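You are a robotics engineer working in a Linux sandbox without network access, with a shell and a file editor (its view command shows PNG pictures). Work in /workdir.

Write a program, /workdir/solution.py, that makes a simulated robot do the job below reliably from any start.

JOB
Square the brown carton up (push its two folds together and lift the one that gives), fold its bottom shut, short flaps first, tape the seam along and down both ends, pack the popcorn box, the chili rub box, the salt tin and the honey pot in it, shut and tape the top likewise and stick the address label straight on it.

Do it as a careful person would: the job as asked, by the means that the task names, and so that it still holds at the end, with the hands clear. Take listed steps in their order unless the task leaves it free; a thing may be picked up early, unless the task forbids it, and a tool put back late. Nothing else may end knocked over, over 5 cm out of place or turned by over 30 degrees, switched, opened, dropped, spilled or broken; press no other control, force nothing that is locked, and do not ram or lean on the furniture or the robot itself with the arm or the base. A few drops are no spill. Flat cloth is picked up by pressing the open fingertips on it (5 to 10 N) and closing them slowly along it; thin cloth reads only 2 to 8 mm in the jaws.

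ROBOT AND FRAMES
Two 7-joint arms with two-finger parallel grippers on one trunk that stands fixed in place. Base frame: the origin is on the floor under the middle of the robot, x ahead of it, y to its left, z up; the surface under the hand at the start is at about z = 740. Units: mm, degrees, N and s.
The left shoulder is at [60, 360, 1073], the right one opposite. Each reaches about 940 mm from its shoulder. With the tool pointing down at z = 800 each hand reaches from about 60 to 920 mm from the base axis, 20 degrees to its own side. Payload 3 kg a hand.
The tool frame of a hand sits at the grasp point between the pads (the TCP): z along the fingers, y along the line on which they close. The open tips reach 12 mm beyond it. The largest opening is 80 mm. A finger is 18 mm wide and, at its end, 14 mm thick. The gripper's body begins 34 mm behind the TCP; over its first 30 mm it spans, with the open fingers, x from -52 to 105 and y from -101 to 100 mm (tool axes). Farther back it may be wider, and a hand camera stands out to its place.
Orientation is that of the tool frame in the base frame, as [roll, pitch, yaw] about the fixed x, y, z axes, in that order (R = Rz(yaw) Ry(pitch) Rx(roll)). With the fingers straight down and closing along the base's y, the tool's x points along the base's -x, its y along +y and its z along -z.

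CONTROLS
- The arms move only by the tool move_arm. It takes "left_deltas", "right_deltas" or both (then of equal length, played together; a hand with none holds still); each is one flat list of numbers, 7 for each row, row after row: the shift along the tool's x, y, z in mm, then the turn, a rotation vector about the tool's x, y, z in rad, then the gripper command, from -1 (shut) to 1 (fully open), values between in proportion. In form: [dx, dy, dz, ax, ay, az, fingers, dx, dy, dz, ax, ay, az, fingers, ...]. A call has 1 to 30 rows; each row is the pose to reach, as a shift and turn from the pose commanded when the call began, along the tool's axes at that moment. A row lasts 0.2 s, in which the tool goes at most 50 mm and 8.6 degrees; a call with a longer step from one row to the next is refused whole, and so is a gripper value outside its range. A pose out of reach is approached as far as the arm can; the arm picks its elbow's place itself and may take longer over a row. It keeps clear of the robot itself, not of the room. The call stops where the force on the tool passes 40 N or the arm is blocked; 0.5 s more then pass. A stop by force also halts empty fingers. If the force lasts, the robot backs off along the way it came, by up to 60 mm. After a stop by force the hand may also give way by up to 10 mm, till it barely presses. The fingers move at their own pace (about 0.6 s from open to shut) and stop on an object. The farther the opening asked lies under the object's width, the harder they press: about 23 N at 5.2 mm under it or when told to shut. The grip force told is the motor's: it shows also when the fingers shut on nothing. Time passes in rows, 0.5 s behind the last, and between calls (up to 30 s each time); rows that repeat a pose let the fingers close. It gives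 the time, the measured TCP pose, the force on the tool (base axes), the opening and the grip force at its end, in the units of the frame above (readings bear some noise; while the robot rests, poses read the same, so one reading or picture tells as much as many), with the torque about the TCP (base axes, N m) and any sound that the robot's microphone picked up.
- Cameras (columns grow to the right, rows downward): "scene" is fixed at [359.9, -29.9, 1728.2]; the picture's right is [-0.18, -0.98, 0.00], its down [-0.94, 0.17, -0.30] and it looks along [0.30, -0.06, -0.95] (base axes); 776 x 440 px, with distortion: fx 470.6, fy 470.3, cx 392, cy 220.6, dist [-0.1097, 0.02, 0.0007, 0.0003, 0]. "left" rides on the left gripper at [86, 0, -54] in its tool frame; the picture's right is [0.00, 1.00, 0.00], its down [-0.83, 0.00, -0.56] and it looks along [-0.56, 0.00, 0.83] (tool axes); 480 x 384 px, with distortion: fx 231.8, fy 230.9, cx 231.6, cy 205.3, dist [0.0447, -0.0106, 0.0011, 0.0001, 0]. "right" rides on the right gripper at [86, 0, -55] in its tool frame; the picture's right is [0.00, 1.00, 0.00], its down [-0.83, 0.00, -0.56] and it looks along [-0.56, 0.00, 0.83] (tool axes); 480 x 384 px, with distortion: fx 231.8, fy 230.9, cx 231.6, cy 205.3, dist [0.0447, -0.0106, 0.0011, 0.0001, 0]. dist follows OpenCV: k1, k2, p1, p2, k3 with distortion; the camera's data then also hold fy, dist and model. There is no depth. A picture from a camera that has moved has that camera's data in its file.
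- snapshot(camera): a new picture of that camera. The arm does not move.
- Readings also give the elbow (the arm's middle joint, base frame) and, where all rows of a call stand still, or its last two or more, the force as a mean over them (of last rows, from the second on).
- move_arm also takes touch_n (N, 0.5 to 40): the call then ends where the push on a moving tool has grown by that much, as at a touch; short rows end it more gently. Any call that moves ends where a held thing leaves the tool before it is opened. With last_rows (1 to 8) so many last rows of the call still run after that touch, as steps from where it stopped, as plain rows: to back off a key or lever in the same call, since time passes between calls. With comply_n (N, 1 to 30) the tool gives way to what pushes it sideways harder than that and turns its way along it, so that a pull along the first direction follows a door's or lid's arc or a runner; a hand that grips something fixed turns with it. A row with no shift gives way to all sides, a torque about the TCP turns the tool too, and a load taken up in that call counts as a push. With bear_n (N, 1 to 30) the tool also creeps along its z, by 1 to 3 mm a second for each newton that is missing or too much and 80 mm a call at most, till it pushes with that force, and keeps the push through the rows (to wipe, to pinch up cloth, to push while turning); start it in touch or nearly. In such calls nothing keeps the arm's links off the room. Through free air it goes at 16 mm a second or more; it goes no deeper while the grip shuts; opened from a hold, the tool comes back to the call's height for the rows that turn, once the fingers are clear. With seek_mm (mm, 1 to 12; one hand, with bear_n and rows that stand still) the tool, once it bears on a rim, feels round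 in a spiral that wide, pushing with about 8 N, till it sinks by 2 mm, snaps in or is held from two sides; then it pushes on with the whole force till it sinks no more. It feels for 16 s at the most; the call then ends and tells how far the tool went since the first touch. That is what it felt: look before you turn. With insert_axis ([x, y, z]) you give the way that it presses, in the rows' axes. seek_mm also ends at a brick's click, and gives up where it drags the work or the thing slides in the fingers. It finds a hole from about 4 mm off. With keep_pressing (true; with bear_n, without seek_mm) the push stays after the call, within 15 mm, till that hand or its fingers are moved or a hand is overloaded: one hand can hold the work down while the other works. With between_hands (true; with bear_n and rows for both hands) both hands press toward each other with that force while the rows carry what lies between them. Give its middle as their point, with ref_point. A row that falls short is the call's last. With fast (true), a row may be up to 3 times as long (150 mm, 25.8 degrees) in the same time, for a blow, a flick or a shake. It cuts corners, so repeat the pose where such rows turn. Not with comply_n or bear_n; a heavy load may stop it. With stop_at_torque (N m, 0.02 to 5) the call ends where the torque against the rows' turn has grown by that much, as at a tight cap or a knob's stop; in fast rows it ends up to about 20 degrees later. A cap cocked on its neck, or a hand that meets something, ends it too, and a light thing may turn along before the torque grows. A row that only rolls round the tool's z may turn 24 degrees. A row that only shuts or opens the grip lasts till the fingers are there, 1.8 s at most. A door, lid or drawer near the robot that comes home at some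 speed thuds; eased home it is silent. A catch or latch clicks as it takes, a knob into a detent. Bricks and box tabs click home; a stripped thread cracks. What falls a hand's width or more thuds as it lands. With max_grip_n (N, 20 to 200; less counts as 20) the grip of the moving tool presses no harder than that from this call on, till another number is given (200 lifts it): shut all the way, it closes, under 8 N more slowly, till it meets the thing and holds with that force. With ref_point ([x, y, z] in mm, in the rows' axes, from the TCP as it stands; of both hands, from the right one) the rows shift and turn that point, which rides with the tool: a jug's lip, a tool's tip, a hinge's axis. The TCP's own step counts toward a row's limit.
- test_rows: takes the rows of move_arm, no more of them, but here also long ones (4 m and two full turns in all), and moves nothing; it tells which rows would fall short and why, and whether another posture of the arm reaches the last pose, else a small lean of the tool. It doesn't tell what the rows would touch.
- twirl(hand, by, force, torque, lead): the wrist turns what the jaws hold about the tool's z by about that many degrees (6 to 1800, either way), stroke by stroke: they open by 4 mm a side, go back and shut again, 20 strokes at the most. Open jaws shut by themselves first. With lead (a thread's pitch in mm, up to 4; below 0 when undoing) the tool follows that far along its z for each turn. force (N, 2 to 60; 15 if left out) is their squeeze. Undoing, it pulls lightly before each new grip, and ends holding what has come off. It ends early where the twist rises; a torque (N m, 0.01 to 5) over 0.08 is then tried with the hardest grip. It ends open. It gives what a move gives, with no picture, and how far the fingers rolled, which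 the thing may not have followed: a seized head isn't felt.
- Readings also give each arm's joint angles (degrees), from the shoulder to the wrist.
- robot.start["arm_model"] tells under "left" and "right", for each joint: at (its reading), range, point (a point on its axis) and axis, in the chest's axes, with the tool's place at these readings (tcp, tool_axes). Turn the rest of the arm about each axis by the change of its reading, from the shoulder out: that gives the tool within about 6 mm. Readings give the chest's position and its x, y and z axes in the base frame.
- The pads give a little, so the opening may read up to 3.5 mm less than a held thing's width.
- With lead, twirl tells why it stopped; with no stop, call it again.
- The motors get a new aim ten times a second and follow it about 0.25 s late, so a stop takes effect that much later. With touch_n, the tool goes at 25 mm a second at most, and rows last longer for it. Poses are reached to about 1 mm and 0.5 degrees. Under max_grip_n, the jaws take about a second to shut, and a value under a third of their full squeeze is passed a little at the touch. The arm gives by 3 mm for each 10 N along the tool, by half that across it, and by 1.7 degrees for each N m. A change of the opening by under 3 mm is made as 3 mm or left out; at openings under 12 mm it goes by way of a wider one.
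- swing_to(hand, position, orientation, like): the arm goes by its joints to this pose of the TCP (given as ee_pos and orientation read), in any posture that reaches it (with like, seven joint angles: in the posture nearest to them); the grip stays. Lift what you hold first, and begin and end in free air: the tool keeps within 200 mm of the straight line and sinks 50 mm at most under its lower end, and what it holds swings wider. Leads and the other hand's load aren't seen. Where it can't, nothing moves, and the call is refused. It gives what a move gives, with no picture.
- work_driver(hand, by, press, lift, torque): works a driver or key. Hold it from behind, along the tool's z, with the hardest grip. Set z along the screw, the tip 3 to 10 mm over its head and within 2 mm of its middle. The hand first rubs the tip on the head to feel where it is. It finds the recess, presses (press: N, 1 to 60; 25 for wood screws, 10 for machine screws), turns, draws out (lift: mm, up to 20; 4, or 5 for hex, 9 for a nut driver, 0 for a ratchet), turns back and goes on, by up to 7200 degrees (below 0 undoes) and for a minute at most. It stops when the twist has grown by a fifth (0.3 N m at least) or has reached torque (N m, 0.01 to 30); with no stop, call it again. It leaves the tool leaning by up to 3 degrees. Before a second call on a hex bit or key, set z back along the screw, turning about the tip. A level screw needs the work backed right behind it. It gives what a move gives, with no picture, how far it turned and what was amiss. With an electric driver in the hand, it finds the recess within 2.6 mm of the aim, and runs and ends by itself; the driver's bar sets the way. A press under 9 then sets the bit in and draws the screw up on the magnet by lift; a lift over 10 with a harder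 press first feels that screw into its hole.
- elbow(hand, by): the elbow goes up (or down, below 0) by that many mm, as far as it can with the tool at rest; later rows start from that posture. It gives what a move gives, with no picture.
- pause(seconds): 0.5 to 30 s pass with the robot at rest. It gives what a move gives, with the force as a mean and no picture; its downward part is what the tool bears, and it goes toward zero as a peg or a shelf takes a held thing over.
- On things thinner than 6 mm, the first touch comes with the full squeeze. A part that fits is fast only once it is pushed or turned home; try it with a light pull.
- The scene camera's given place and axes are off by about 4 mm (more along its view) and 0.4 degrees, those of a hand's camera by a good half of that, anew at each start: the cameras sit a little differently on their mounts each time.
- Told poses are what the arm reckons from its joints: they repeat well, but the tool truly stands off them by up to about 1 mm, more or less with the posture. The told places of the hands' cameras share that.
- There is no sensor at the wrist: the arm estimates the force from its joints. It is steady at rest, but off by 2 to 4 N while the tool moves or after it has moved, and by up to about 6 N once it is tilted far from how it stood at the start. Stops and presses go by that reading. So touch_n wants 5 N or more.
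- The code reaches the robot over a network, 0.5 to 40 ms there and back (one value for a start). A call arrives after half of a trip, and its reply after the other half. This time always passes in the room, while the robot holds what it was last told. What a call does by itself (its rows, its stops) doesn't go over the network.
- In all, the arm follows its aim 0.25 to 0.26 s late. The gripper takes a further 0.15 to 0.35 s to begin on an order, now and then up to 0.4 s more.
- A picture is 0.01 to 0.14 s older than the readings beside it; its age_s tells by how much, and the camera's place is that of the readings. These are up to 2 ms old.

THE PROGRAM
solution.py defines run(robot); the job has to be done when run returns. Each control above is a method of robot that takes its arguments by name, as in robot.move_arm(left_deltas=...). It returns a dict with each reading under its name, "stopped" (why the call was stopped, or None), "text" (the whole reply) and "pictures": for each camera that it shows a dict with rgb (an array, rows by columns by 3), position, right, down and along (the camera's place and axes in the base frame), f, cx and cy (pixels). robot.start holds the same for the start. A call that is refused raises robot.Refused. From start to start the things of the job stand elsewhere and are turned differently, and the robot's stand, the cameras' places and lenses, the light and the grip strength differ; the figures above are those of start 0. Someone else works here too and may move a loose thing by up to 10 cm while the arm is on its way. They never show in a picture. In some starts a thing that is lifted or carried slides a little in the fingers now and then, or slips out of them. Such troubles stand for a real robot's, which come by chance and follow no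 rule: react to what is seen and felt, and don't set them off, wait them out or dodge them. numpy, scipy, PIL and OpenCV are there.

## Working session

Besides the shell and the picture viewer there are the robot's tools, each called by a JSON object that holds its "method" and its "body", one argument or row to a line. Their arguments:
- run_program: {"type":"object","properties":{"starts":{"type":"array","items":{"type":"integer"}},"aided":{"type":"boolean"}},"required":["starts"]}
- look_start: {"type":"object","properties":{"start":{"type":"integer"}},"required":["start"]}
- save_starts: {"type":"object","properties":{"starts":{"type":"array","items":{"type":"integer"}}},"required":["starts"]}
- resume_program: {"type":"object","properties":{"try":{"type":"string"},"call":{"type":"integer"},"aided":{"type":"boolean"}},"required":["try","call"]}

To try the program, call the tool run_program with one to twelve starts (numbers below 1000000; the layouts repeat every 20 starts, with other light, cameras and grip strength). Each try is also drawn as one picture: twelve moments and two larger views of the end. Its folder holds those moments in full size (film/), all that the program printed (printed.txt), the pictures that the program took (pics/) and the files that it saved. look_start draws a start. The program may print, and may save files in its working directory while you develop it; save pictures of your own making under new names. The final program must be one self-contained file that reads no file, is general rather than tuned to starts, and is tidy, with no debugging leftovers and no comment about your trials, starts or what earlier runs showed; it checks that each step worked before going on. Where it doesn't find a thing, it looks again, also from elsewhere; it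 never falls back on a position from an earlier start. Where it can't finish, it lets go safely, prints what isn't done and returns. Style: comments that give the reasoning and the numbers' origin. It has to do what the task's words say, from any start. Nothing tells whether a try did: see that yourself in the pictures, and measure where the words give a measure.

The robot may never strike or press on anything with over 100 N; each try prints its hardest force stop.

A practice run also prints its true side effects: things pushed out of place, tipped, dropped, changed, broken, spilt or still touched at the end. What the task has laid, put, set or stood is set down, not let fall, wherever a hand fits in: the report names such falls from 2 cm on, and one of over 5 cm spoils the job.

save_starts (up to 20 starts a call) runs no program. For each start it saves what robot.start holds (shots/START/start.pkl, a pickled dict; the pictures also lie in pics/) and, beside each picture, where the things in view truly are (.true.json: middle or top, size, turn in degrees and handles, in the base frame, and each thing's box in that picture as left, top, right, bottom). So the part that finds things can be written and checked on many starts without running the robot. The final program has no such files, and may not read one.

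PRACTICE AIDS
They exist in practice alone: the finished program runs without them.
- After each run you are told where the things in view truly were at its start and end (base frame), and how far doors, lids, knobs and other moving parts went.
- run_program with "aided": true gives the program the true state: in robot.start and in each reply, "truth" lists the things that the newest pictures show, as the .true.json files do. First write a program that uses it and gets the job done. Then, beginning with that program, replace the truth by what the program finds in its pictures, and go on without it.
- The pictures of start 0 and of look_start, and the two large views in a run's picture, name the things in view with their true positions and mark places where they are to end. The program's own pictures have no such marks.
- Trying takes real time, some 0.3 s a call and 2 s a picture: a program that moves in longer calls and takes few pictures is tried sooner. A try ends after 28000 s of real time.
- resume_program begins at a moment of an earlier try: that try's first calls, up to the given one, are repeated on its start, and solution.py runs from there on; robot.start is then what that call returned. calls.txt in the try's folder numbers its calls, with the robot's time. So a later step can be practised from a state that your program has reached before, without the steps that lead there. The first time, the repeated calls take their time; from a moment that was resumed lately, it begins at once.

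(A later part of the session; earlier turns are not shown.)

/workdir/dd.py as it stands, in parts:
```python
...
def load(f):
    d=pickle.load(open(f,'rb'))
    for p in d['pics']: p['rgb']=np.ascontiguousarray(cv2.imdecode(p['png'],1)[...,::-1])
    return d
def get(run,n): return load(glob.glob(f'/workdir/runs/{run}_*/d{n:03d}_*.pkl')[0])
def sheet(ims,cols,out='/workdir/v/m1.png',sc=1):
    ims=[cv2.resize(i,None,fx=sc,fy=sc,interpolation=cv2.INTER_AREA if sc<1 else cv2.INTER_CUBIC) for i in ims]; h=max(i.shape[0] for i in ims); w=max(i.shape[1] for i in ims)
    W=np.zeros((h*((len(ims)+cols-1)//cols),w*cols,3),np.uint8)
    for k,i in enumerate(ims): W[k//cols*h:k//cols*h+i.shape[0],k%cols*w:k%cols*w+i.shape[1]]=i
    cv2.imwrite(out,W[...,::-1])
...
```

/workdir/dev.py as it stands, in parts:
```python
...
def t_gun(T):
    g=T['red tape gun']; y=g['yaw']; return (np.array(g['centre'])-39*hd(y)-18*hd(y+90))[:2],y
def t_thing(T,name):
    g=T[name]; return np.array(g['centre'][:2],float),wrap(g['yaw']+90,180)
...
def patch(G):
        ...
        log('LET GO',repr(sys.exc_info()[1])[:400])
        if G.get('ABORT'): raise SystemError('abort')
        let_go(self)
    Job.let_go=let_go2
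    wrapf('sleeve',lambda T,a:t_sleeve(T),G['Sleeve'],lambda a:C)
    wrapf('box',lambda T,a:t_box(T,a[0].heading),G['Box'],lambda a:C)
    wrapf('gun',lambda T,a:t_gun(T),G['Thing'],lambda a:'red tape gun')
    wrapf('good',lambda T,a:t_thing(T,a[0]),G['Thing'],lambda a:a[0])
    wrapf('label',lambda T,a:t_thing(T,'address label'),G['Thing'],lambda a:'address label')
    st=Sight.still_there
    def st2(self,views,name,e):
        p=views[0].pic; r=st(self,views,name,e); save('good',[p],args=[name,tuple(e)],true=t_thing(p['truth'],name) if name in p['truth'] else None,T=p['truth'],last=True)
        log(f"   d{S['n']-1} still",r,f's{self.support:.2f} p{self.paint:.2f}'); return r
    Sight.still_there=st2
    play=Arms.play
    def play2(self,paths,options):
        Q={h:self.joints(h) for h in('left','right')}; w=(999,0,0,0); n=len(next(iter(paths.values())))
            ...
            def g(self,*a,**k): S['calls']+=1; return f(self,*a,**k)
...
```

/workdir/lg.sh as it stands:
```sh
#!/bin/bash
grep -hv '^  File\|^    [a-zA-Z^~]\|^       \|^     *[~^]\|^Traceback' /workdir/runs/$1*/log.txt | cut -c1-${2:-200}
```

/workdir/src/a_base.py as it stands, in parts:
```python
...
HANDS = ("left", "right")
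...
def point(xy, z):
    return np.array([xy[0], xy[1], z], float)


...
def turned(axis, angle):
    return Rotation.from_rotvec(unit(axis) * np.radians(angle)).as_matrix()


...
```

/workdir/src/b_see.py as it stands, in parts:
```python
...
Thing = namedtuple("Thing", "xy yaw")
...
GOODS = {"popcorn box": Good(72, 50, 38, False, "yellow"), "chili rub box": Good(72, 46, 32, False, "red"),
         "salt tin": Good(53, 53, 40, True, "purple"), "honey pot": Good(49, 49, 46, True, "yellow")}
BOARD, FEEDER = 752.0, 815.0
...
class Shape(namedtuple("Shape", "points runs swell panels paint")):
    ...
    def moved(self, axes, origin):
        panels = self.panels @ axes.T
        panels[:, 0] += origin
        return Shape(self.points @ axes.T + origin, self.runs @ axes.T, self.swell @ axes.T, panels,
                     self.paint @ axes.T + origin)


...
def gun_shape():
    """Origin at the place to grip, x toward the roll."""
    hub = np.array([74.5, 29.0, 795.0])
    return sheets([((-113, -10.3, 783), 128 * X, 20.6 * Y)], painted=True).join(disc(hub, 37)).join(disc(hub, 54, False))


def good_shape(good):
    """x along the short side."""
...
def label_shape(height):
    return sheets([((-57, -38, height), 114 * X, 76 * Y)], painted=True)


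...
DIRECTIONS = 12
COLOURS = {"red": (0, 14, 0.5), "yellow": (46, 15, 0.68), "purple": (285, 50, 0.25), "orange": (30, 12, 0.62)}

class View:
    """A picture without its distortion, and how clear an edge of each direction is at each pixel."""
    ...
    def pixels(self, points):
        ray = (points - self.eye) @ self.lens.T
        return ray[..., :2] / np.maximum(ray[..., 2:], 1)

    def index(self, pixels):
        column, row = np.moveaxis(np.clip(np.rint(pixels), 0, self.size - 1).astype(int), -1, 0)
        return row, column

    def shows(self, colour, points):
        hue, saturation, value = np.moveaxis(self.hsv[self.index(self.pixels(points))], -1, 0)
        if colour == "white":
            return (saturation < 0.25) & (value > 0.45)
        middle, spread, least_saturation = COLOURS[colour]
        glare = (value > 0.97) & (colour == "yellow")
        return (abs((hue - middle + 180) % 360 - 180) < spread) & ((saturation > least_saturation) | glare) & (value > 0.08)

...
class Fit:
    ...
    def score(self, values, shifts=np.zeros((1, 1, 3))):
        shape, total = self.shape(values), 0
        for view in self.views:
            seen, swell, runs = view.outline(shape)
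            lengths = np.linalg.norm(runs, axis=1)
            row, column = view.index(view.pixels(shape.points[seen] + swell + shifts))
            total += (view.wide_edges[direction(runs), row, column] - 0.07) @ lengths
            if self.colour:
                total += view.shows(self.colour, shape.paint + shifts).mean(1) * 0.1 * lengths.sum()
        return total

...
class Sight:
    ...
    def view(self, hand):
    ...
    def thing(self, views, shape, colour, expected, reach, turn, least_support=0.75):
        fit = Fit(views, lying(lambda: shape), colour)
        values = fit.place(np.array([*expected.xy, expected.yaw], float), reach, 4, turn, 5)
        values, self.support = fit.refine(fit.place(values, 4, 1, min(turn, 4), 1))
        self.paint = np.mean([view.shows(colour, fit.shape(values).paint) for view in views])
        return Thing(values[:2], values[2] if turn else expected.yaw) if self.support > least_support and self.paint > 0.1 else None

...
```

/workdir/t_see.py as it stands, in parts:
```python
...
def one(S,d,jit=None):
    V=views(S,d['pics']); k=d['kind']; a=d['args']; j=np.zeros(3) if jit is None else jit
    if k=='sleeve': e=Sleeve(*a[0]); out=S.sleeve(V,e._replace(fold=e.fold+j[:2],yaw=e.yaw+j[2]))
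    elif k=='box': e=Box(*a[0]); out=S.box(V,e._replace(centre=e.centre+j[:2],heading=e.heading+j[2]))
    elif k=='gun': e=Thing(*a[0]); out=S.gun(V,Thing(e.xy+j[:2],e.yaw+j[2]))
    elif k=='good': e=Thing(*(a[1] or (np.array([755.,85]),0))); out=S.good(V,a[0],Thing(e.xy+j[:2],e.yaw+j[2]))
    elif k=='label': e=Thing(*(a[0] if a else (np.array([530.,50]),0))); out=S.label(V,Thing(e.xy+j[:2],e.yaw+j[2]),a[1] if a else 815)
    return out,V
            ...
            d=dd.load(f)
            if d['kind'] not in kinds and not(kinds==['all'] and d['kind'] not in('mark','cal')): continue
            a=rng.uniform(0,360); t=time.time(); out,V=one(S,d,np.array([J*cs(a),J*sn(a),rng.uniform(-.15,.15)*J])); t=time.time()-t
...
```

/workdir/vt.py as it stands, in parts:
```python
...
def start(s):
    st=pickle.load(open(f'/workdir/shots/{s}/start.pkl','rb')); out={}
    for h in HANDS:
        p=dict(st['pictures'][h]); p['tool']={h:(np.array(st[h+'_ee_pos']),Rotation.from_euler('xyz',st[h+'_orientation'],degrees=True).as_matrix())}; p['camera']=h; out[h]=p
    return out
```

```bash
cd /workdir && cat vt.py dd.py t_col.py; ls runs/062_start42; ./lg.sh 062 200 | grep -v '^      q' | head -90
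```

```text
import numpy as np, cv2, pickle, time, dd
exec(open('/workdir/src/a_base.py').read()); exec(open('/workdir/src/b_see.py').read())
def draw(view,shape,col=(0,255,255),sc=2,im=None):
    if im is None: im=cv2.resize(view.rgb.astype(np.uint8),None,fx=sc,fy=sc,interpolation=cv2.INTER_CUBIC)
    seen,sw,runs=view.outline(shape); px=view.pixels(shape.points[seen]+sw)
    for p in px: cv2.circle(im,(int((p[0]+.5)*sc),int((p[1]+.5)*sc)),1,col,-1)
    return im
def start(s):
    st=pickle.load(open(f'/workdir/shots/{s}/start.pkl','rb')); out={}
    for h in HANDS:
        p=dict(st['pictures'][h]); p['tool']={h:(np.array(st[h+'_ee_pos']),Rotation.from_euler('xyz',st[h+'_orientation'],degrees=True).as_matrix())}; p['camera']=h; out[h]=p
    return out
import pickle,glob,cv2,numpy as np
def load(f):
    d=pickle.load(open(f,'rb'))
    for p in d['pics']: p['rgb']=np.ascontiguousarray(cv2.imdecode(p['png'],1)[...,::-1])
    return d
def get(run,n): return load(glob.glob(f'/workdir/runs/{run}_*/d{n:03d}_*.pkl')[0])
def sheet(ims,cols,out='/workdir/v/m1.png',sc=1):
    ims=[cv2.resize(i,None,fx=sc,fy=sc,interpolation=cv2.INTER_AREA if sc<1 else cv2.INTER_CUBIC) for i in ims]; h=max(i.shape[0] for i in ims); w=max(i.shape[1] for i in ims)
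    W=np.zeros((h*((len(ims)+cols-1)//cols),w*cols,3),np.uint8)
    for k,i in enumerate(ims): W[k//cols*h:k//cols*h+i.shape[0],k%cols*w:k%cols*w+i.shape[1]]=i
    cv2.imwrite(out,W[...,::-1])
if __name__=='__main__':
    import sys
    sheet([p['rgb'] for n in sys.argv[3:] for p in get(sys.argv[1],int(n))['pics']],int(sys.argv[2]))
import pickle,json,glob,numpy as np,cv2,dev
from vis0 import project
from dd import sheet
D=[];SW=[];ims=[]
for i in range(20):
    s=pickle.load(open(f'shots/{i}/start.pkl','rb')); T={}
    for f in glob.glob(f'shots/{i}/pics/*.true.json'):
        for t in json.load(open(f))['things']: T[t['name']]=t
    A,y,_=dev.t_sleeve(T); u,t=dev.hd(y),dev.hd(y+90); p=s['pictures']['right']
    L=np.log(cv2.GaussianBlur(p['rgb'].astype(np.float32),(0,0),1)+4)
    def samp(a,b,z):
        P=np.r_[A,z]+np.outer(a,u)+np.outer(b,t); uv=project(p,P); k=(uv[:,0]>2)&(uv[:,0]<477)&(uv[:,1]>2)&(uv[:,1]<265)&(P[:,0]>500)&(P[:,0]<850); return L[uv[:,1].clip(0,383).astype(int),uv[:,0].clip(0,479).astype(int)],k
    b=np.linspace(-120,120,60); a=np.linspace(10,360,80); ds=[];ss=[]
    for f in(lambda o:samp(a,a*0+129+o,750),lambda o:samp(b*0+371+o,b,750),lambda o:samp(b*0-o,b,745)):
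        (x,k),(y2,k2),(y3,k3)=f(-8),f(10),f(22); ds.append((x-y2)[k&k2]); ss.append((y2-y3)[k2&k3])
    D.append(np.vstack(ds)); SW.append(np.vstack(ss))
    if len(D[-1]): print(i,len(D[-1]),D[-1].mean(0).round(3),end=' | ')
    if i in(1,5,6,9,12,16): ims.append(L)
D=np.vstack(D);SW=np.vstack(SW); C=np.cov(SW.T); w=np.linalg.solve(C,D.mean(0)); w/=np.abs(w).max(); print('\nmean',D.mean(0),'sd',D.std(0),'w',w,'sig',(D@w).mean(),(D@w).std(),(SW@w).std())
for w2 in([1,-1,0],[1,-1.5,.5],[.33,.33,.33],[.6,-1,.4]): print(w2,(D@w2).mean(),(D@w2).std(),(SW@w2).std())
sheet([np.dstack([np.clip(128+(x-np.median(x))*1500,0,255).astype(np.uint8)]*3) for x in[L@np.array([.6,-1,.4]) for L in ims]],3)
calls.txt
d000_cal.pkl
d001_gun.pkl
d002_gun.pkl
d003_hand.pkl
d004_hand.pkl
d005_cal.pkl
d006_good.pkl
d007_good.pkl
d008_good.pkl
d009_good.pkl
d010_hand.pkl
d011_hand.pkl
d012_good.pkl
d013_good.pkl
d014_good.pkl
d015_hand.pkl
d016_hand.pkl
d017_good.pkl
d018_good.pkl
d019_good.pkl
d020_hand.pkl
d021_hand.pkl
d022_good.pkl
d023_good.pkl
d024_good.pkl
d025_hand.pkl
d026_hand.pkl
d027_label.pkl
d028_sleeve.pkl
film
film.png
log.txt
pics
printed.txt
solution.py
   mount right (-0.6,-2.1,1.2)
[2] d1 gun  ((617.3,-618.9),15.1) ERR (-0.7,-0.4,0.1) s0.99 p1.00
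[4] d2 gun  ((618.1,-619.2),15) ERR (0.1,-0.7,0) s0.95 p1.00
   [6] gun low L (1,-0.4,0.6) R (0.8,1.2,2.1) w 80.0 60.0
      hang red tape gun w 21.9 ('(-39.3,16.7,0.6)', [537.0, -450.0, 1111.0], 95.0, 91)
      carry red tape gun w 21.9 ('(-39.3,17.4,1.2)', [559.0, -543.0, 1098.0], 0.0, 1)
   [18] look:547 STOP None ['left hand out of reach, approached as far as the arm can: row 18 (row 18: joint 7 at its end (1 is at the shoulder); short by 3.0 mm and 2.0 degrees)']
   LIMIT look:547 ['(-87,-78,82,110,85,82,119)']
TROUBLE popcorn box the move was stopped: out of reach | pose (643.2,110.6,1008.4) w 80.0 []
      after popcorn box w 80.0 ('(49.1,45.1,251.9)', [706.0, 23.0, 771.0], -94.0, 0)
     scene {'name': 'popcorn box', 'centre': [706.0, 23.0, 771.0], 'size': [72.0, 50.0, 38.0], 'yaw': -94.0, 'tilt': 0, 'foot_top_z': [752.0, 790.0]}
LET GO Trouble('the move was stopped: out of reach')
   LIMIT let_go:1038 ['(-87,-78,82,110,85,82,119)', '(-21,6,0,114,-0,60,-110)']
   LIMIT let_go:1039 ['(-89,-84,73,110,87,93,119)', '(-21,4,0,110,-0,67,-110)']
   [23] let_go:1040 STOP None ['left hand out of reach, approached as far as the arm can: row 1 (row 1: joint 7 at its end (1 is at the shoulder); short by 9.0 mm and 0.0 degrees)']
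   LIMIT let_go:1040 ['(-90,-85,70,108,88,97,119)', '(-21,4,0,110,-0,67,-110)']
EXC Trouble('the move was stopped: out of reach') ['guard:1082', 'let_go2:87', 'let_go:1040', 'shift:142', 'go:115', '<genexpr>:115', 'play2:103', 'play:135']
real 81 cpu 2
   mount right (0.8,-0.4,-5.4)
[2] d1 gun  ((612.7,-582.9),-6.3) ERR (-0.9,-1.4,-1.3) s0.97 p1.00
[4] d2 gun  ((612.4,-582.2),-6.1) ERR (-1.1,-0.7,-1.1) s0.98 p1.00
   [6] gun low L (1.6,1.3,0.3) R (0.6,-1,1.9) w 80.0 60.0
      hang red tape gun w 21.9 ('(-38.9,18,0.9)', [538.0, -450.0, 1111.0], 69.0, 91)
      carry red tape gun w 21.9 ('(-39.4,18.3,0.4)', [559.0, -542.0, 1099.0], 0.0, 1)
   mount left (0,1.5,-0.1)
[19] d6 good popcorn box None ERR ((711,33),-1) s0.67 p0.89
[21] d7 good popcorn box ((711.2,33.9),-0.5) ERR (0.2,0.9,0.5) s1.00 p0.44
[23] d8 good popcorn box ((711.5,32.5),-0.9) ERR (0.5,-0.5,0.1) s1.00 p0.78
[26] d9 good popcorn box ((710.5,32.3),-0.6) ERR (-0.5,-0.7,0.4) s1.00 p0.78
      lifted popcorn box w 71.6 ('(4.3,-0.7,16.8)', [671.0, 33.0, 975.0], -91.0, 0)
      back popcorn box w 71.6 ('(3.9,-0.6,17)', [671.0, 33.0, 975.0], -91.0, 0)
   [33] good:1092 STOP stopped in row 9 (left hand): the force on the tool changed by as much as was asked; the commanded pose now lies on the row's line, as far along as the tool got []
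[37] d12 good chili rub box ((711.8,138.5),-0.7) ERR (-0.2,-0.5,0.3) s1.00 p0.67
[39] d13 good chili rub box ((712.6,138.5),-0.5) ERR (0.6,-0.5,0.5) s0.99 p0.67
[42] d14 good chili rub box None ERR ((712,139),-1) s0.56 p0.89
TROUBLE chili rub box the chili rub box is not between the fingers | pose (727.1,138.5,780.6) w 80.0 []
      after chili rub box w 80.0 ('(-18.3,-0.3,7.3)', [712.0, 139.0, 768.0], -91.0, 0)
     scene {'name': 'chili rub box', 'centre': [712.0, 139.0, 768.0], 'size': [72.0, 46.0, 32.0], 'yaw': -91.0, 'tilt': 0, 'foot_top_z': [752.0, 784.0]}
LET GO Trouble('the chili rub box is not between the fingers')
      up chili rub box w 80.0 ('(-98.6,1.8,295.5)', [712.0, 139.0, 768.0], -91.0, 0)
[50] d17 good salt tin ((807.3,34.3),-0.5) ERR (0.3,0.3,0.5) s1.00 p1.00
[52] d18 good salt tin ((807.6,33.3),-0.5) ERR (0.6,-0.7,0.5) s0.94 p1.00
[55] d19 good salt tin ((807,33.3),-0.5) ERR (0,-0.7,0.5) s0.84 p0.30
      lifted salt tin w 51.9 ('(-5,-0.4,15.4)', [767.0, 35.0, 973.0], -91.0, 0)
      back salt tin w 51.9 ('(-5.4,-0.6,15.1)', [766.0, 34.0, 973.0], -91.0, 0)
   [62] good:1092 STOP stopped in row 9 (left hand): the force on the tool changed by as much as was asked; the commanded pose now lies on the row's line, as far along as the tool got []
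[66] d22 good honey pot ((807.7,135),-0.5) ERR (-0.3,1,0.5) s1.00 p1.00
[68] d23 good honey pot ((809.3,133.4),-0.5) ERR (1.3,-0.6,0.5) s1.00 p1.00
[71] d24 good honey pot ((808.3,133.3),-0.5) ERR (0.3,-0.7,0.5) s0.97 p0.70
      lifted honey pot w 48.0 ('(-4.6,-0.8,18)', [768.0, 134.0, 971.0], -91.0, 0)
      back honey pot w 48.0 ('(-4.6,-0.4,18.3)', [768.0, 132.0, 971.0], -91.0, 0)
   [78] good:1092 STOP stopped in row 9 (left hand): the force on the tool changed by as much as was asked; the commanded pose now lies on the row's line, as far along as the tool got []
[82] d27 label  ((549,48.3),-1.1) ERR (-2,-0.7,0.9) s1.00 p1.00
[87] d28 sleeve  ((640.3,-99.9),-107,1.7) ERR (-3.9,-1.1,0,-0.3) s0.80
real 223 cpu 11
   mount right (-2.5,-0.9,2.7)
[2] d1 gun  ((613.7,-572.3),-20.4) ERR (-1.5,-0.7,-0.4) s0.99 p1.00
[4] d2 gun  ((614.3,-572),-20.3) ERR (-0.9,-0.4,-0.3) s0.95 p1.00
   [6] gun low L (-0.1,-0.1,-1.8) R (1.8,-1.4,1.3) w 80.0 60.0
      hang red tape gun w 21.9 ('(-39.7,16.9,0.5)', [537.0, -450.0, 1110.0], 35.0, 90)
      carry red tape gun w 21.9 ('(-39.3,16.8,0.4)', [560.0, -543.0, 1099.0], 0.0, 1)
   [18] look:547 STOP None ['left hand out of reach, approached as far as the arm can: row 18 (row 18: joint 7 at its end (1 is at the shoulder); short by 4.0 mm and 3.0 degrees)']
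   LIMIT look:547 ['(92,78,-98,108,85,83,119)']
TROUBLE popcorn box the move was stopped: out of reach | pose (649.4,104.3,1008.1) w 80.0 []
      after popcorn box w 80.0 ('(28.3,39.6,247.2)', [699.0, 35.0, 771.0], -89.0, 0)
     scene {'name': 'popcorn box', 'centre': [699.0, 35.0, 771.0], 'size': [72.0, 50.0, 38.0], 'yaw': -89.0, 'tilt': 0, 'foot_top_z': [752.0, 790.0]}
LET GO Trouble('the move was stopped: out of reach')
   LIMIT let_go:1038 ['(92,78,-98,108,85,83,119)', '(-16,6,-4,114,1,60,-111)']
   LIMIT let_go:1039 ['(90,84,-107,108,88,93,119)', '(-16,4,-4,110,0,67,-110)']
   [23] let_go:1040 STOP None ['left hand out of reach, approached as far as the arm can: row 1 (row 1: joint 7 at its end (1 is at the shoulder); short by 12.0 mm and 0.0 degrees)']
   LIMIT let_go:1040 ['(89,85,-110,106,89,96,119)', '(-16,4,-4,110,0,67,-110)']
EXC Trouble('the move was stopped: out of reach') ['guard:1082', 'let_go2:87', 'let_go:1040', 'shift:142', 'go:115', '<genexpr>:115', 'play2:103', 'play:135']
real 85 cpu 2
   mount right (-1.1,-0.8,-1.9)
[2] d1 gun  ((618.4,-541.3),-16.3) ERR (-2.3,-0,-1.3) s0.99 p1.00
[4] d2 gun  ((619.3,-541.1),-15.9) ERR (-1.4,0.2,-0.9) s0.95 p1.00
   [6] gun low L (0.3,-0.7,0.4) R (2,-0.9,-1) w 80.1 60.0
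      hang red tape gun w 21.9 ('(-38.7,16,1.3)', [536.0, -450.0, 1112.0], 56.0, 90)
      carry red tape gun w 21.9 ('(-39.7,17.4,1)', [559.0, -543.0, 1099.0], 0.0, 1)
   [18] look:547 STOP None ['left hand out of reach, approached as far as the arm can: row 18 (row 18: joint 7 at its end (1 is at the shoulder); short by 3.0 mm and 3.0 degrees)']
   LIMIT look:547 ['(92,76,-94,110,84,79,118)']
TROUBLE popcorn box the move was stopped: out of reach | pose (648.6,106.4,990.6) w 80.1 []
      after popcorn box w 80.1 ('(33.3,27.3,231.7)', [706.0, 43.0, 771.0], -97.0, 0)
     scene {'name': 'popcorn box', 'centre': [706.0, 43.0, 771.0], 'size': [72.0, 50.0, 38.0], 'yaw': -97.0, 'tilt': 0, 'foot_top_z': [752.0, 790.0]}
LET GO Trouble('the move was stopped: out of reach')
   LIMIT let_go:1038 ['(92,75,-95,110,84,79,118)', '(-14,6,-7,114,1,60,-111)']
   LIMIT let_go:1039 ['(92,81,-104,109,86,89,119)', '(-14,4,-7,110,0,66,-110)']
   [23] let_go:1040 STOP None ['left hand out of reach, approached as far as the arm can: row 2 (row 2: joint 7 at its end (1 is at the shoulder); short by 22.0 mm and 0.0 degrees)']
   LIMIT let_go:1040 ['(90,84,-107,108,88,94,119)', '(-14,4,-7,110,0,66,-110)']
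EXC Trouble('the move was stopped: out of reach') ['guard:1082', 'let_go2:87', 'let_go:1040', 'shift:142', 'go:115', '<genexpr>:115', 'play2:103', 'play:135']
```

```bash
cd /workdir && python - <<'E'
import dd,glob
ims=[]
for r,ns in(('062_start42',(6,12,13,14)),('060_start29',(20,21,22,23))):
    for n in ns:
        f=glob.glob(f'runs/{r}/d{n:03d}_*.pkl')[0]; d=dd.load(f); ims.append(d['pics'][0]['rgb']); print(f,d.get('args',[None])[0])
dd.sheet(ims,4)
E
```

```text
runs/062_start42/d006_good.pkl popcorn box
runs/062_start42/d012_good.pkl chili rub box
runs/062_start42/d013_good.pkl chili rub box
runs/062_start42/d014_good.pkl chili rub box
runs/060_start29/d020_good.pkl popcorn box
runs/060_start29/d021_good.pkl popcorn box
runs/060_start29/d022_good.pkl popcorn box
runs/060_start29/d023_mark.pkl None
```

View /workdir/v/m1.png

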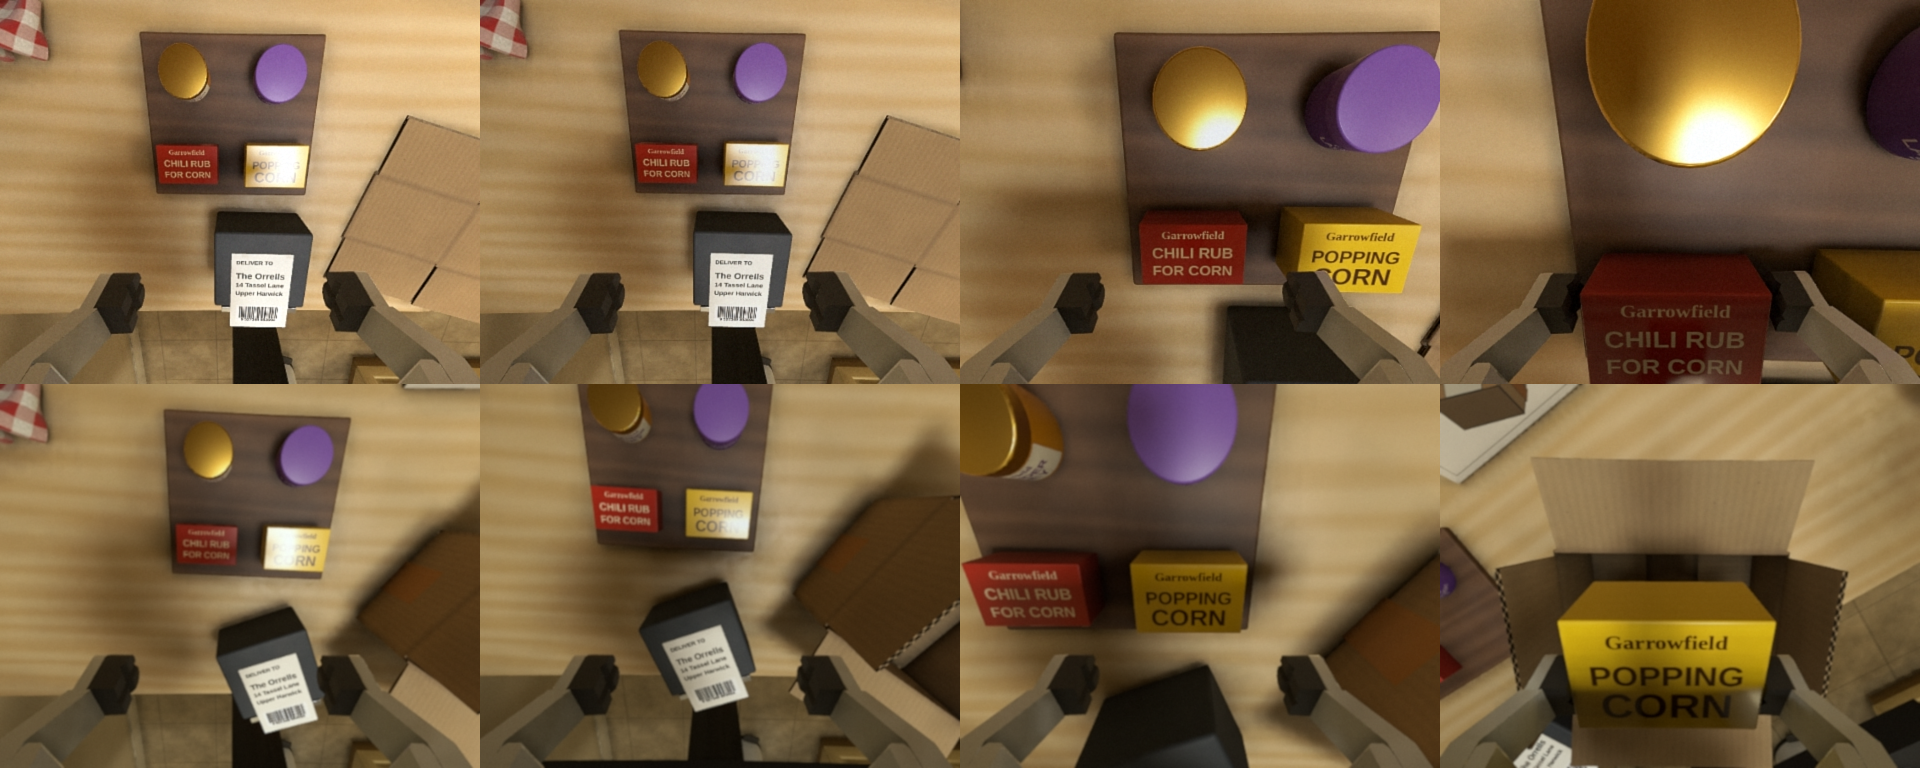

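```bash
cd /workdir && cat > t_hsv.py <<'E'
from vt import *
import glob,json,dev
from collections import defaultdict
R=defaultdict(list)
def samp(view,T,tag):
    for name in (*GOODS,'red tape gun','address label'):
        if name not in T: continue
        t=T[name]
        if name in GOODS:
            if abs(t['centre'][2]-(BOARD+GOODS[name].height/2))>3: continue
            xy,yaw=dev.t_thing(T,name); sh=good_shape(GOODS[name])
        elif name=='red tape gun':
            if t['centre'][2]>790: continue
            xy,yaw=dev.t_gun(T); sh=gun_shape()
        else:
            xy,yaw=dev.t_thing(T,name); sh=label_shape(t['centre'][2])
        P=sh.moved(turned(Z,yaw),point(xy,0)).paint; px=view.pixels(P)
        if not((px>0)&(px<view.size)).all(): continue
        h=view.hsv[view.index(px)].copy(); h[:,0]=(h[:,0]+60)%360-60
        R[name].append((tag,np.percentile(h,[25,50,75],axis=0)))
    if all(n in T and T[n]['centre'][2]<780 and T[n]['centre'][0]>680 for n in GOODS):
        c=np.mean([T[n]['centre'] for n in GOODS],0); P=np.array([(c[0]+5,c[1]+d,BOARD) for d in range(-70,71,10)]); px=view.pixels(P)
        if((px>0)&(px<view.size)).all():
            h=view.hsv[view.index(px)].copy(); h[:,0]=(h[:,0]+60)%360-60; R['board'].append((tag,np.percentile(h,[25,50,75],axis=0)))
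for i in range(20):
    st=start(i)
    for h in HANDS:
        T={t['name']:t for t in json.load(open(glob.glob(f'shots/{i}/pics/*{h}.true.json')[0]))['things']}
        samp(View(st[h]),T,f's{i}{h[0]}')
for f in sorted(glob.glob('runs/0[56]*/d*_good.pkl')+glob.glob('runs/06*/d*_gun.pkl')+glob.glob('runs/06*/d*_label.pkl')):
    d=dd.load(f); p=d['pics'][0]; samp(View(p),p['truth'],f[5:8]+f[14:16]+f.split('/')[-1][:4])
for n,L in R.items():
    M=np.array([x[1][1] for x in L]); print(n,len(L),'median h,s,v: min',M.min(0).round(2),'p10',np.percentile(M,10,axis=0).round(2),'med',np.median(M,0).round(2),'p90',np.percentile(M,90,axis=0).round(2),'max',M.max(0).round(2))
    for k in np.argsort(M[:,1])[:3] if n!='board' else np.argsort(-M[:,1])[:4]: print('    ',L[k][0],L[k][1].T.round(2).tolist())
E
python t_hsv.py
```

```text
popcorn box 47 median h,s,v: min [36.9   0.13  0.31] p10 [40.87  0.2   0.6 ] med [45.06  0.89  0.75] p90 [47.03  0.91  0.91] max [49.12  0.94  0.96]
     06242d022 [[38.6, 46.81, 51.33], [0.1, 0.13, 0.22], [0.9, 0.9, 0.94]]
     06242d012 [[39.57, 47.0, 50.56], [0.1, 0.14, 0.2], [0.88, 0.9, 0.91]]
     06242d006 [[39.07, 48.43, 52.15], [0.07, 0.14, 0.23], [0.95, 0.96, 0.99]]
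chili rub box 42 median h,s,v: min [7.39 0.44 0.24] p10 [8.35 0.64 0.43] med [10.5   0.7   0.64] p90 [14.81  0.77  0.74] max [35.22  0.82  0.91]
     06242d018 [[22.86, 35.22, 36.29], [0.37, 0.44, 0.59], [0.37, 0.39, 0.41]]
     06242d023 [[12.78, 14.61, 18.07], [0.47, 0.59, 0.68], [0.51, 0.64, 0.64]]
     06242d027 [[9.42, 10.34, 12.3], [0.59, 0.63, 0.71], [0.68, 0.71, 0.72]]
salt tin 56 median h,s,v: min [-55.97   0.35   0.17] p10 [151.59   0.4    0.47] med [275.74   0.44   0.55] p90 [281.27   0.47   0.62] max [287.24   0.49   0.67]
     06242d023 [[276.87, 278.48, 278.67], [0.33, 0.35, 0.4], [0.6, 0.61, 0.62]]
     s17r [[-16.54, 275.72, 276.71], [0.27, 0.36, 0.48], [0.53, 0.56, 0.57]]
     s7r [[-41.08, 274.74, 275.74], [0.27, 0.39, 0.47], [0.49, 0.51, 0.54]]
honey pot 51 median h,s,v: min [31.48  0.74  0.23] p10 [34.05  0.76  0.33] med [35.55  0.85  0.4 ] p90 [38.32  0.88  0.49] max [39.05  0.92  0.58]
     06242d013 [[35.35, 38.33, 45.31], [0.59, 0.74, 0.77], [0.48, 0.58, 0.87]]
     s5r [[35.83, 35.99, 36.28], [0.69, 0.75, 0.82], [0.4, 0.43, 0.47]]
     0595/d020 [[37.46, 37.58, 40.1], [0.69, 0.75, 0.79], [0.41, 0.46, 0.63]]
board 48 median h,s,v: min [21.51  0.3   0.17] p10 [22.6   0.34  0.3 ] med [24.67  0.53  0.36] p90 [38.07  0.79  0.73] max [47.32  0.91  0.91]
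     s2r [[28.85, 44.95, 45.27], [0.79, 0.91, 0.92], [0.38, 0.72, 0.74]]
     s13r [[26.05, 44.37, 45.31], [0.77, 0.87, 0.9], [0.51, 0.85, 0.85]]
     s6r [[17.49, 37.84, 41.28], [0.76, 0.81, 0.86], [0.54, 0.73, 0.81]]
     s4r [[27.18, 47.32, 47.79], [0.7, 0.81, 0.85], [0.37, 0.77, 0.8]]
address label 28 median h,s,v: min [3.303e+01 2.000e-02 6.100e-01] p10 [35.36  0.05  0.69] med [42.95  0.1   0.8 ] p90 [55.95  0.14  0.9 ] max [61.12  0.19  0.93]
     s19l [[21.67, 33.03, 36.35], [0.0, 0.02, 0.05], [0.75, 0.92, 1.0]]
     s7l [[39.26, 41.4, 50.55], [0.02, 0.04, 0.11], [0.88, 0.93, 0.98]]
     s5l [[52.28, 57.16, 57.84], [0.02, 0.05, 0.05], [0.74, 0.78, 0.84]]
red tape gun 20 median h,s,v: min [5.34 0.73 0.54] p10 [5.81 0.75 0.59] med [6.47 0.78 0.65] p90 [7.83 0.8  0.69] max [14.85  0.81  0.74]
     06242d027 [[9.39, 10.75, 12.46], [0.63, 0.73, 0.74], [0.55, 0.63, 0.66]]
     06244d001 [[5.15, 5.34, 6.35], [0.69, 0.74, 0.75], [0.67, 0.74, 0.8]]
     06029d001 [[6.02, 6.23, 7.96], [0.71, 0.75, 0.76], [0.56, 0.69, 0.74]]
```

```bash
cd /workdir && python - <<'E'
s=open('src/b_see.py').read()
s=s.replace('"red": (0, 14, 0.5)','"red": (4, 13, 0.52)')
s=s.replace('''        glare = (value > 0.97) & (colour == "yellow")
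        return (abs((hue - middle + 180) % 360 - 180) < spread) & ((saturation > least_saturation) | glare) & (value > 0.08)''','''        return (abs((hue - middle + 180) % 360 - 180) < spread) & (saturation > least_saturation) & (value > 0.1)''')
s=s.replace('''total += view.shows(self.colour, shape.paint + shifts).mean(1) * 0.1 * lengths.sum()''','''total += np.minimum(view.shows(self.colour, shape.paint + shifts).mean(1), 0.5) * 0.4 * lengths.sum()''')
open('src/b_see.py','w').write(s)
s=open('t_see.py').read()
s=s.replace("elif k=='good': e=","elif k=='good' and d.get('last'): e=Thing(*a[1]); g=GOODS[a[0]]; out=S.thing(V,good_shape(g),g.colour,e,60,0,0.3)\n    elif k=='good': e=")
s=s.replace("not in('mark','cal')","not in('mark','cal','hand')")
open('t_see.py','w').write(s)
E
python t_see.py 20 good,gun,label 059 060 061 062
```

```text
runs/059_start5 {'left': [1.2, -1.9, -0.5], 'right': [-1.7, 4.7, 1.6]}
  d002_gun (-0.9,-1.1,-0) sup 0.99 paint 1.00 0.7s 
  d003_gun (0.3,-0.8,0) sup 0.97 paint 1.00 0.8s 
  d012_gun (-0.4,-1.1,-0.5) sup 1.00 paint 1.00 0.8s 
  d013_gun (0,-0.9,-0.5) sup 0.98 paint 1.00 1.0s 
  d020_good (nan) sup 0.60 paint 0.56 0.8s 
  d021_good (-0.8,1.7,-0.8) sup 1.00 paint 1.00 1.1s 
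runs/060_start29 {'right': [-1.5, -1.3, 0.1], 'left': [-0.6, -2.9, 0.5]}
  d001_gun (-0.7,-1.3,-0.4) sup 1.00 paint 1.00 0.6s 
  d002_gun (-0.3,-0.6,-0.1) sup 0.94 paint 1.00 0.6s 
  d012_gun (585.4,-714.1,-0.7) sup 0.99 paint 1.00 0.6s NOTRUTH
  d013_gun (-0.3,-1,-0.6) sup 0.96 paint 1.00 0.5s 
  d020_good (nan) sup 0.54 paint 0.56 0.7s 
  d021_good (0,-1.2,-0.4) sup 1.00 paint 0.11 0.6s 
  d022_good (0,-1.8,-0.8) sup 1.00 paint 1.00 2.1s 
  d025_good (0.1,-3.5,-0.3) sup 1.00 paint 0.89 0.7s 
  d026_good (-0.7,-2.5,-0.6) sup 0.99 paint 0.67 0.8s 
  d029_good (-0.2,-3.1,-1.3) sup 1.00 paint 1.00 0.1s 
  d030_good (0.2,-2.2,-0.6) sup 0.97 paint 1.00 0.1s 
  d033_good (-0.7,-2.6,-1.7) sup 1.00 paint 0.80 0.1s 
  d034_good (1,-2.5,3.4) sup 1.00 paint 1.00 0.1s 
runs/061_start29 {'left': [-0.8, -3.0, 0.8], 'right': [-1.1, 0.0, -0.1]}
  d003_good (-0.1,-3.1,-1.5) sup 1.00 paint 0.80 0.1s 
  d004_good (0.6,-3.3,-1.7) sup 1.00 paint 1.00 0.1s 
  d005_good (0,-3.2,-1.6) sup 0.91 paint 1.00 0.1s 
  d013_gun (585.6,-714.5,-0.9) sup 0.99 paint 1.00 0.6s NOTRUTH
  d014_gun (-0.1,-1.4,-0.8) sup 0.91 paint 1.00 0.8s 
  d019_label (-0.9,0.4,0.3) sup 1.00 paint 1.00 0.3s 
  d023_label (-1.3,1.6,0.4) sup 1.00 paint 1.00 0.6s 
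  d025_label (-1.1,1.2,0.2) sup 1.00 paint 1.00 0.6s 
runs/062_start41 {'right': [-0.6, -2.1, 1.2]}
  d001_gun (-0.6,-0.4,0.1) sup 0.99 paint 1.00 0.7s 
  d002_gun (0.1,-0.7,0) sup 0.95 paint 1.00 0.8s 
runs/062_start42 {'right': [0.8, -0.4, -5.4], 'left': [0.0, 1.5, -0.1]}
  d001_gun (-0.8,-1.4,-1.3) sup 0.97 paint 1.00 0.6s 
  d002_gun (-1.2,-0.7,-1.1) sup 0.98 paint 1.00 0.6s 
  d006_good (nan) sup 0.57 paint 0.56 0.8s 
  d007_good (0.2,0.9,0.4) sup 1.00 paint 0.33 0.7s 
  d008_good (0.6,-0.4,0) sup 1.00 paint 1.00 0.8s 
  d009_good (-0.5,-0.7,0.4) sup 1.00 paint 0.89 0.8s 
  d012_good (0.3,-0.5,0.2) sup 1.00 paint 0.89 1.1s 
  d013_good (0.7,-0.4,0.4) sup 0.99 paint 0.78 0.8s 
  d014_good (0.3,-1.3,0.6) sup 0.75 paint 0.56 0.8s 
  d017_good (0.2,0.4,3.4) sup 1.00 paint 1.00 0.1s 
  d018_good (0.6,-0.7,0.2) sup 0.94 paint 1.00 0.1s 
  d019_good (0,-0.7,0.4) sup 0.84 paint 1.00 0.1s 
  d022_good (-0.2,1,2.2) sup 1.00 paint 1.00 0.1s 
  d023_good (1.3,-0.7,1.9) sup 1.00 paint 1.00 0.1s 
  d024_good (0.4,-0.8,3.1) sup 0.97 paint 1.00 0.1s 
  d027_label (-2,-0.7,0.9) sup 1.00 paint 1.00 0.3s 
runs/062_start43 {'right': [-2.5, -0.9, 2.7]}
  d001_gun (-1.5,-0.6,-0.4) sup 0.99 paint 1.00 0.5s 
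  d002_gun (-0.9,-0.4,-0.2) sup 0.95 paint 1.00 0.6s 
runs/062_start44 {'right': [-1.1, -0.8, -1.9]}
  d001_gun (-2.3,-0.2,-1.1) sup 0.99 paint 0.95 0.5s 
  d002_gun (-1.3,0.2,-0.8) sup 0.92 paint 1.00 0.6s 
runs/062_start46 {'right': [-1.1, -0.9, 3.5]}
  d001_gun (-0.8,-0.5,-0.5) sup 0.97 paint 1.00 0.5s 
  d002_gun (-1.7,0.3,-0.6) sup 0.94 paint 1.00 0.8s 
runs/062_start47 {'right': [-1.3, -0.7, 2.0]}
  d001_gun (-1.1,-0.3,-1.2) sup 1.00 paint 1.00 0.6s 
  d002_gun (-0.5,-0.2,-1) sup 0.95 paint 1.00 0.8s 
```

```bash
cd /workdir && cat t_all.py fake.py | head -120; cat lg.sh
```

```text
from fake import *
import json,glob,dev
def layout(i):
    T={}
    for f in glob.glob(f'/workdir/shots/{i}/pics/*.true.json'):
        for t in json.load(open(f))['things']: T[t['name']]=t
    A,y,_=dev.t_sleeve(T); k=dict(start=i,fold=A,yaw=y)
    if 'address label' in T: l=dev.t_thing(T,'address label'); k['label']=(*l[0],l[1])
    g=[T[n] for n in('popcorn box','chili rub box') if n in T]
    if g:
        yw=g[0]['yaw']+90; o=(48,53) if g[0]['name'][0]=='p' else (48,-53); k['board']=(*(np.array(g[0]['centre'])+o[0]*dev.hd(yw)+o[1]*dev.hd(yw+90))[:2],yw)
    return k
if __name__=='__main__':
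    W={}
    for i in range(20):
        k=layout(i); o,_=dry(load(),range(17),verbose=0,**k)
        for n,(nm,R) in enumerate(o):
            for f,v in R.items():
                w=W.setdefault((n,f),[(999,),(999,),(999,)])
                for j in range(3): w[j]=min(w[j],(round(v[2*j]),str(v[2*j+1]),i))
    for k,w in W.items():
        if w[0][0]<30 or w[1][0]<20 or w[2][0]<20: print(k,w)
"""kinematic dry run of the job: joint margins and arm-arm clearance per step"""
import sys,pickle,traceback,numpy as np,kin
src=''.join(open('/workdir/src/'+f).read() for f in('a_base.py','b_see.py','c_job.py'))
def load(src=src):
    G={}; exec(compile(src,'prog','exec'),G); return G
K=0.05
def track(h,p,R,q): return kin.step(h,p,R,q,K)
def dry(G,steps,start=0,fold=(647,-91.4),yaw=-108,gun=(620,-577,0),label=(541,80,-11),board=(752,94,1),state=None,verbose=True,off=(0,0,0),q0=None):
    Arms,Job,Sight,Thing=G['Arms'],G['Job'],G['Sight'],G['Thing']
    s0=pickle.load(open(f'/workdir/shots/{start}/start.pkl','rb')); Q={h:np.array(s0[h+'_joint angles']) for h in('left','right')}; R={}
    if q0: Q={h:np.array(v,float) for h,v in q0.items()}
    A=np.array; OBS={'feeder':(A([*(A(label[:2])+25*G['level'](label[2])[:2]),777.5]),A([59,60,37.5]),label[2]),'table':(A([900,0,720]),A([420,1000,20]),0),
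      'goods':(A([*board[:2],769]),A([80,92,24]),board[2]),'gun':(A([*(G['GUN_REST'].xy+[39,18]),769]),A([153,62,29]),0),'leaf':(A([930,-290,800]),A([45,200,60]),0)}
    def where():
        f=[f for f in traceback.extract_stack() if f.filename=='prog' and f.name not in('go','<genexpr>','feel','shift','grip','swing')][-1]; return f.name
    def note(e):
        r=R.setdefault(where(),[999,None,999,None,999,None]); c=kin.clear(Q['left'],Q['right'])
        if c[0]<r[0]: r[0],r[1]=c[0],(int(c[1]),int(c[2]))
        for h in Q:
            S=kin.spheres(h,Q[h])
            for nm,(cen,half,yw) in OBS.items():
                if (nm=='feeder' and 'label' in where()) or (nm=='gun' and('gun' in where() or 'tape' in where())): continue
                k=[i for i in range(len(S)) if not(14<=i<18 and nm in('table','goods'))]
                d=np.abs((S[k,:3]-cen)@G['turned'](G['Z'],yw))-half; d=np.linalg.norm(np.maximum(d,0),axis=1)+np.minimum(d.max(1),0)-S[k,3]
                if d.min()<r[4]: r[4],r[5]=d.min(),f'{h[0]}{k[d.argmin()]}{nm}'
            lo,hi=kin.M[h]['range'].T; d=np.minimum(Q[h]-lo,hi-Q[h]); d[3]=min(d[3],Q[h][3]-25); m=d.min() if e.get(h,0)<3 else -e[h]
            if m<r[2]: r[2],r[3]=m,f'{h[0]}{d.argmin()+1}'
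    T=[0]
    def play(self,paths,options):
        n=len(next(iter(paths.values()))); T[0]+=0.2*n+0.6
        for k in range(n):
            e={}
            for h,P in paths.items(): Q[h],e[h]=track(h,*P[k],Q[h]); self.aim[h]=P[k]
            if k%2==0 or k==n-1: note(e)
        return options.get('touch_n')==6
    def swing(self,h,pose,like):
        q=np.array(like,float)
        for i in range(12): q,e=kin.step(h,*pose,q,0)
        a=Q[h]; T[0]+=1+np.abs(q-a).max()/50
        for t in np.linspace(0,1,8): Q[h]=a+(q-a)*t; note({h:e})
        self.aim[h]=pose
    def init(self,robot): self.aim={h:kin.fk(h,Q[h]) for h in Q}; self.opening={}
    def feel(self,station,depths,push,enough):
        d=depths[min(3,len(depths)-1)]; self.go(station(depths[0]),step=6); self.go(station(d),step=3); T[0]+=2; return d
    def grip(self,h,o):
        T[0]+=1.6; f=sys._getframe(1); w=where()
        return 22 if 'gun' in w else G['GOODS'][f.f_locals['name']].width-1.5 if 'name' in f.f_locals else 0.7 if 'label' in w else 3
    def wait(self,s): T[0]+=s
    Arms.__init__,Arms.play,Arms.swing,Arms.feel,Arms.grip,Arms.wait=init,play,swing,feel,grip,wait
    Arms.joints=lambda self,h:Q[h]; Arms.pose=lambda self,h:self.aim[h]; Arms.force=lambda self,h:np.zeros(3)
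    Sight.view=lambda s,c:type('V',(),{'shows':lambda s,c,p:np.ones(len(p),bool)})()
    class Snd(list):
        def clear(s): pass
    Arms.sounds=Snd(['rip','snap']); Arms.width=lambda s,h:80
    n={'s':0}
    def sleeve(s,p,e):
        n['s']+=1
        if verbose>1: print('     q',Q['left'].round(),Q['right'].round())
        return e._replace(fold=np.array(fold,float),yaw=yaw) if n['s']==1 and not state else e
    def box(s,p,e):
        if verbose>1: print('     q',Q['left'].round(),Q['right'].round())
        return e._replace(centre=e.centre+off[:2],heading=e.heading+off[2]) if any(e.centre is G.get(k) for k in('STAND_AT','PACK_AT','TAPE_AT')) else e
    Sight.sleeve,Sight.box=sleeve,box; Sight.still_there=lambda *a:True
    Sight.gun=lambda s,p,e: e if e.xy[1]<-650 else Thing(np.array(gun[:2],float),gun[2])
    offs={'popcorn box':(-48,-53),'chili rub box':(-48,53),'salt tin':(48,-50),'honey pot':(48,50)}
    Sight.good=lambda s,p,name,e: Thing(np.array(board[:2])+(G['turned'](G['Z'],board[2])@[*offs[name],0])[:2],board[2])
    Sight.label=lambda s,p,e,z: Thing(np.array(label[:2],float),label[2]) if z<820 else Thing(e.xy+36*G['level'](e.yaw+90)[:2],e.yaw)
    j=Job(None); j.gun_home=Thing(np.array(gun[:2],float),gun[2])
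    if state: state(j,G)
    out=[]
    for i in steps:
        nm,s=j.steps()[i]; R.clear(); s(); out.append((nm,dict(R)))
        if verbose: print(i,f't={T[0]:.0f}',' | '.join(f'{k} c{v[0]:.0f}{v[1] if v[0]<25 else ""} m{v[2]:.0f}{v[3]}'+(f' o{v[4]:.0f}{v[5]}' if v[4]<25 else '') for k,v in R.items()))
    return out,Q
if __name__=='__main__':
    dry(load(),range(17)); dry(load(),range(17),start=5,fold=(745,-88),yaw=-126,label=(513,25,14),board=(760,75,-14))
#!/bin/bash
grep -hv '^  File\|^    [a-zA-Z^~]\|^       \|^     *[~^]\|^Traceback' /workdir/runs/$1*/log.txt | cut -c1-${2:-200}
```

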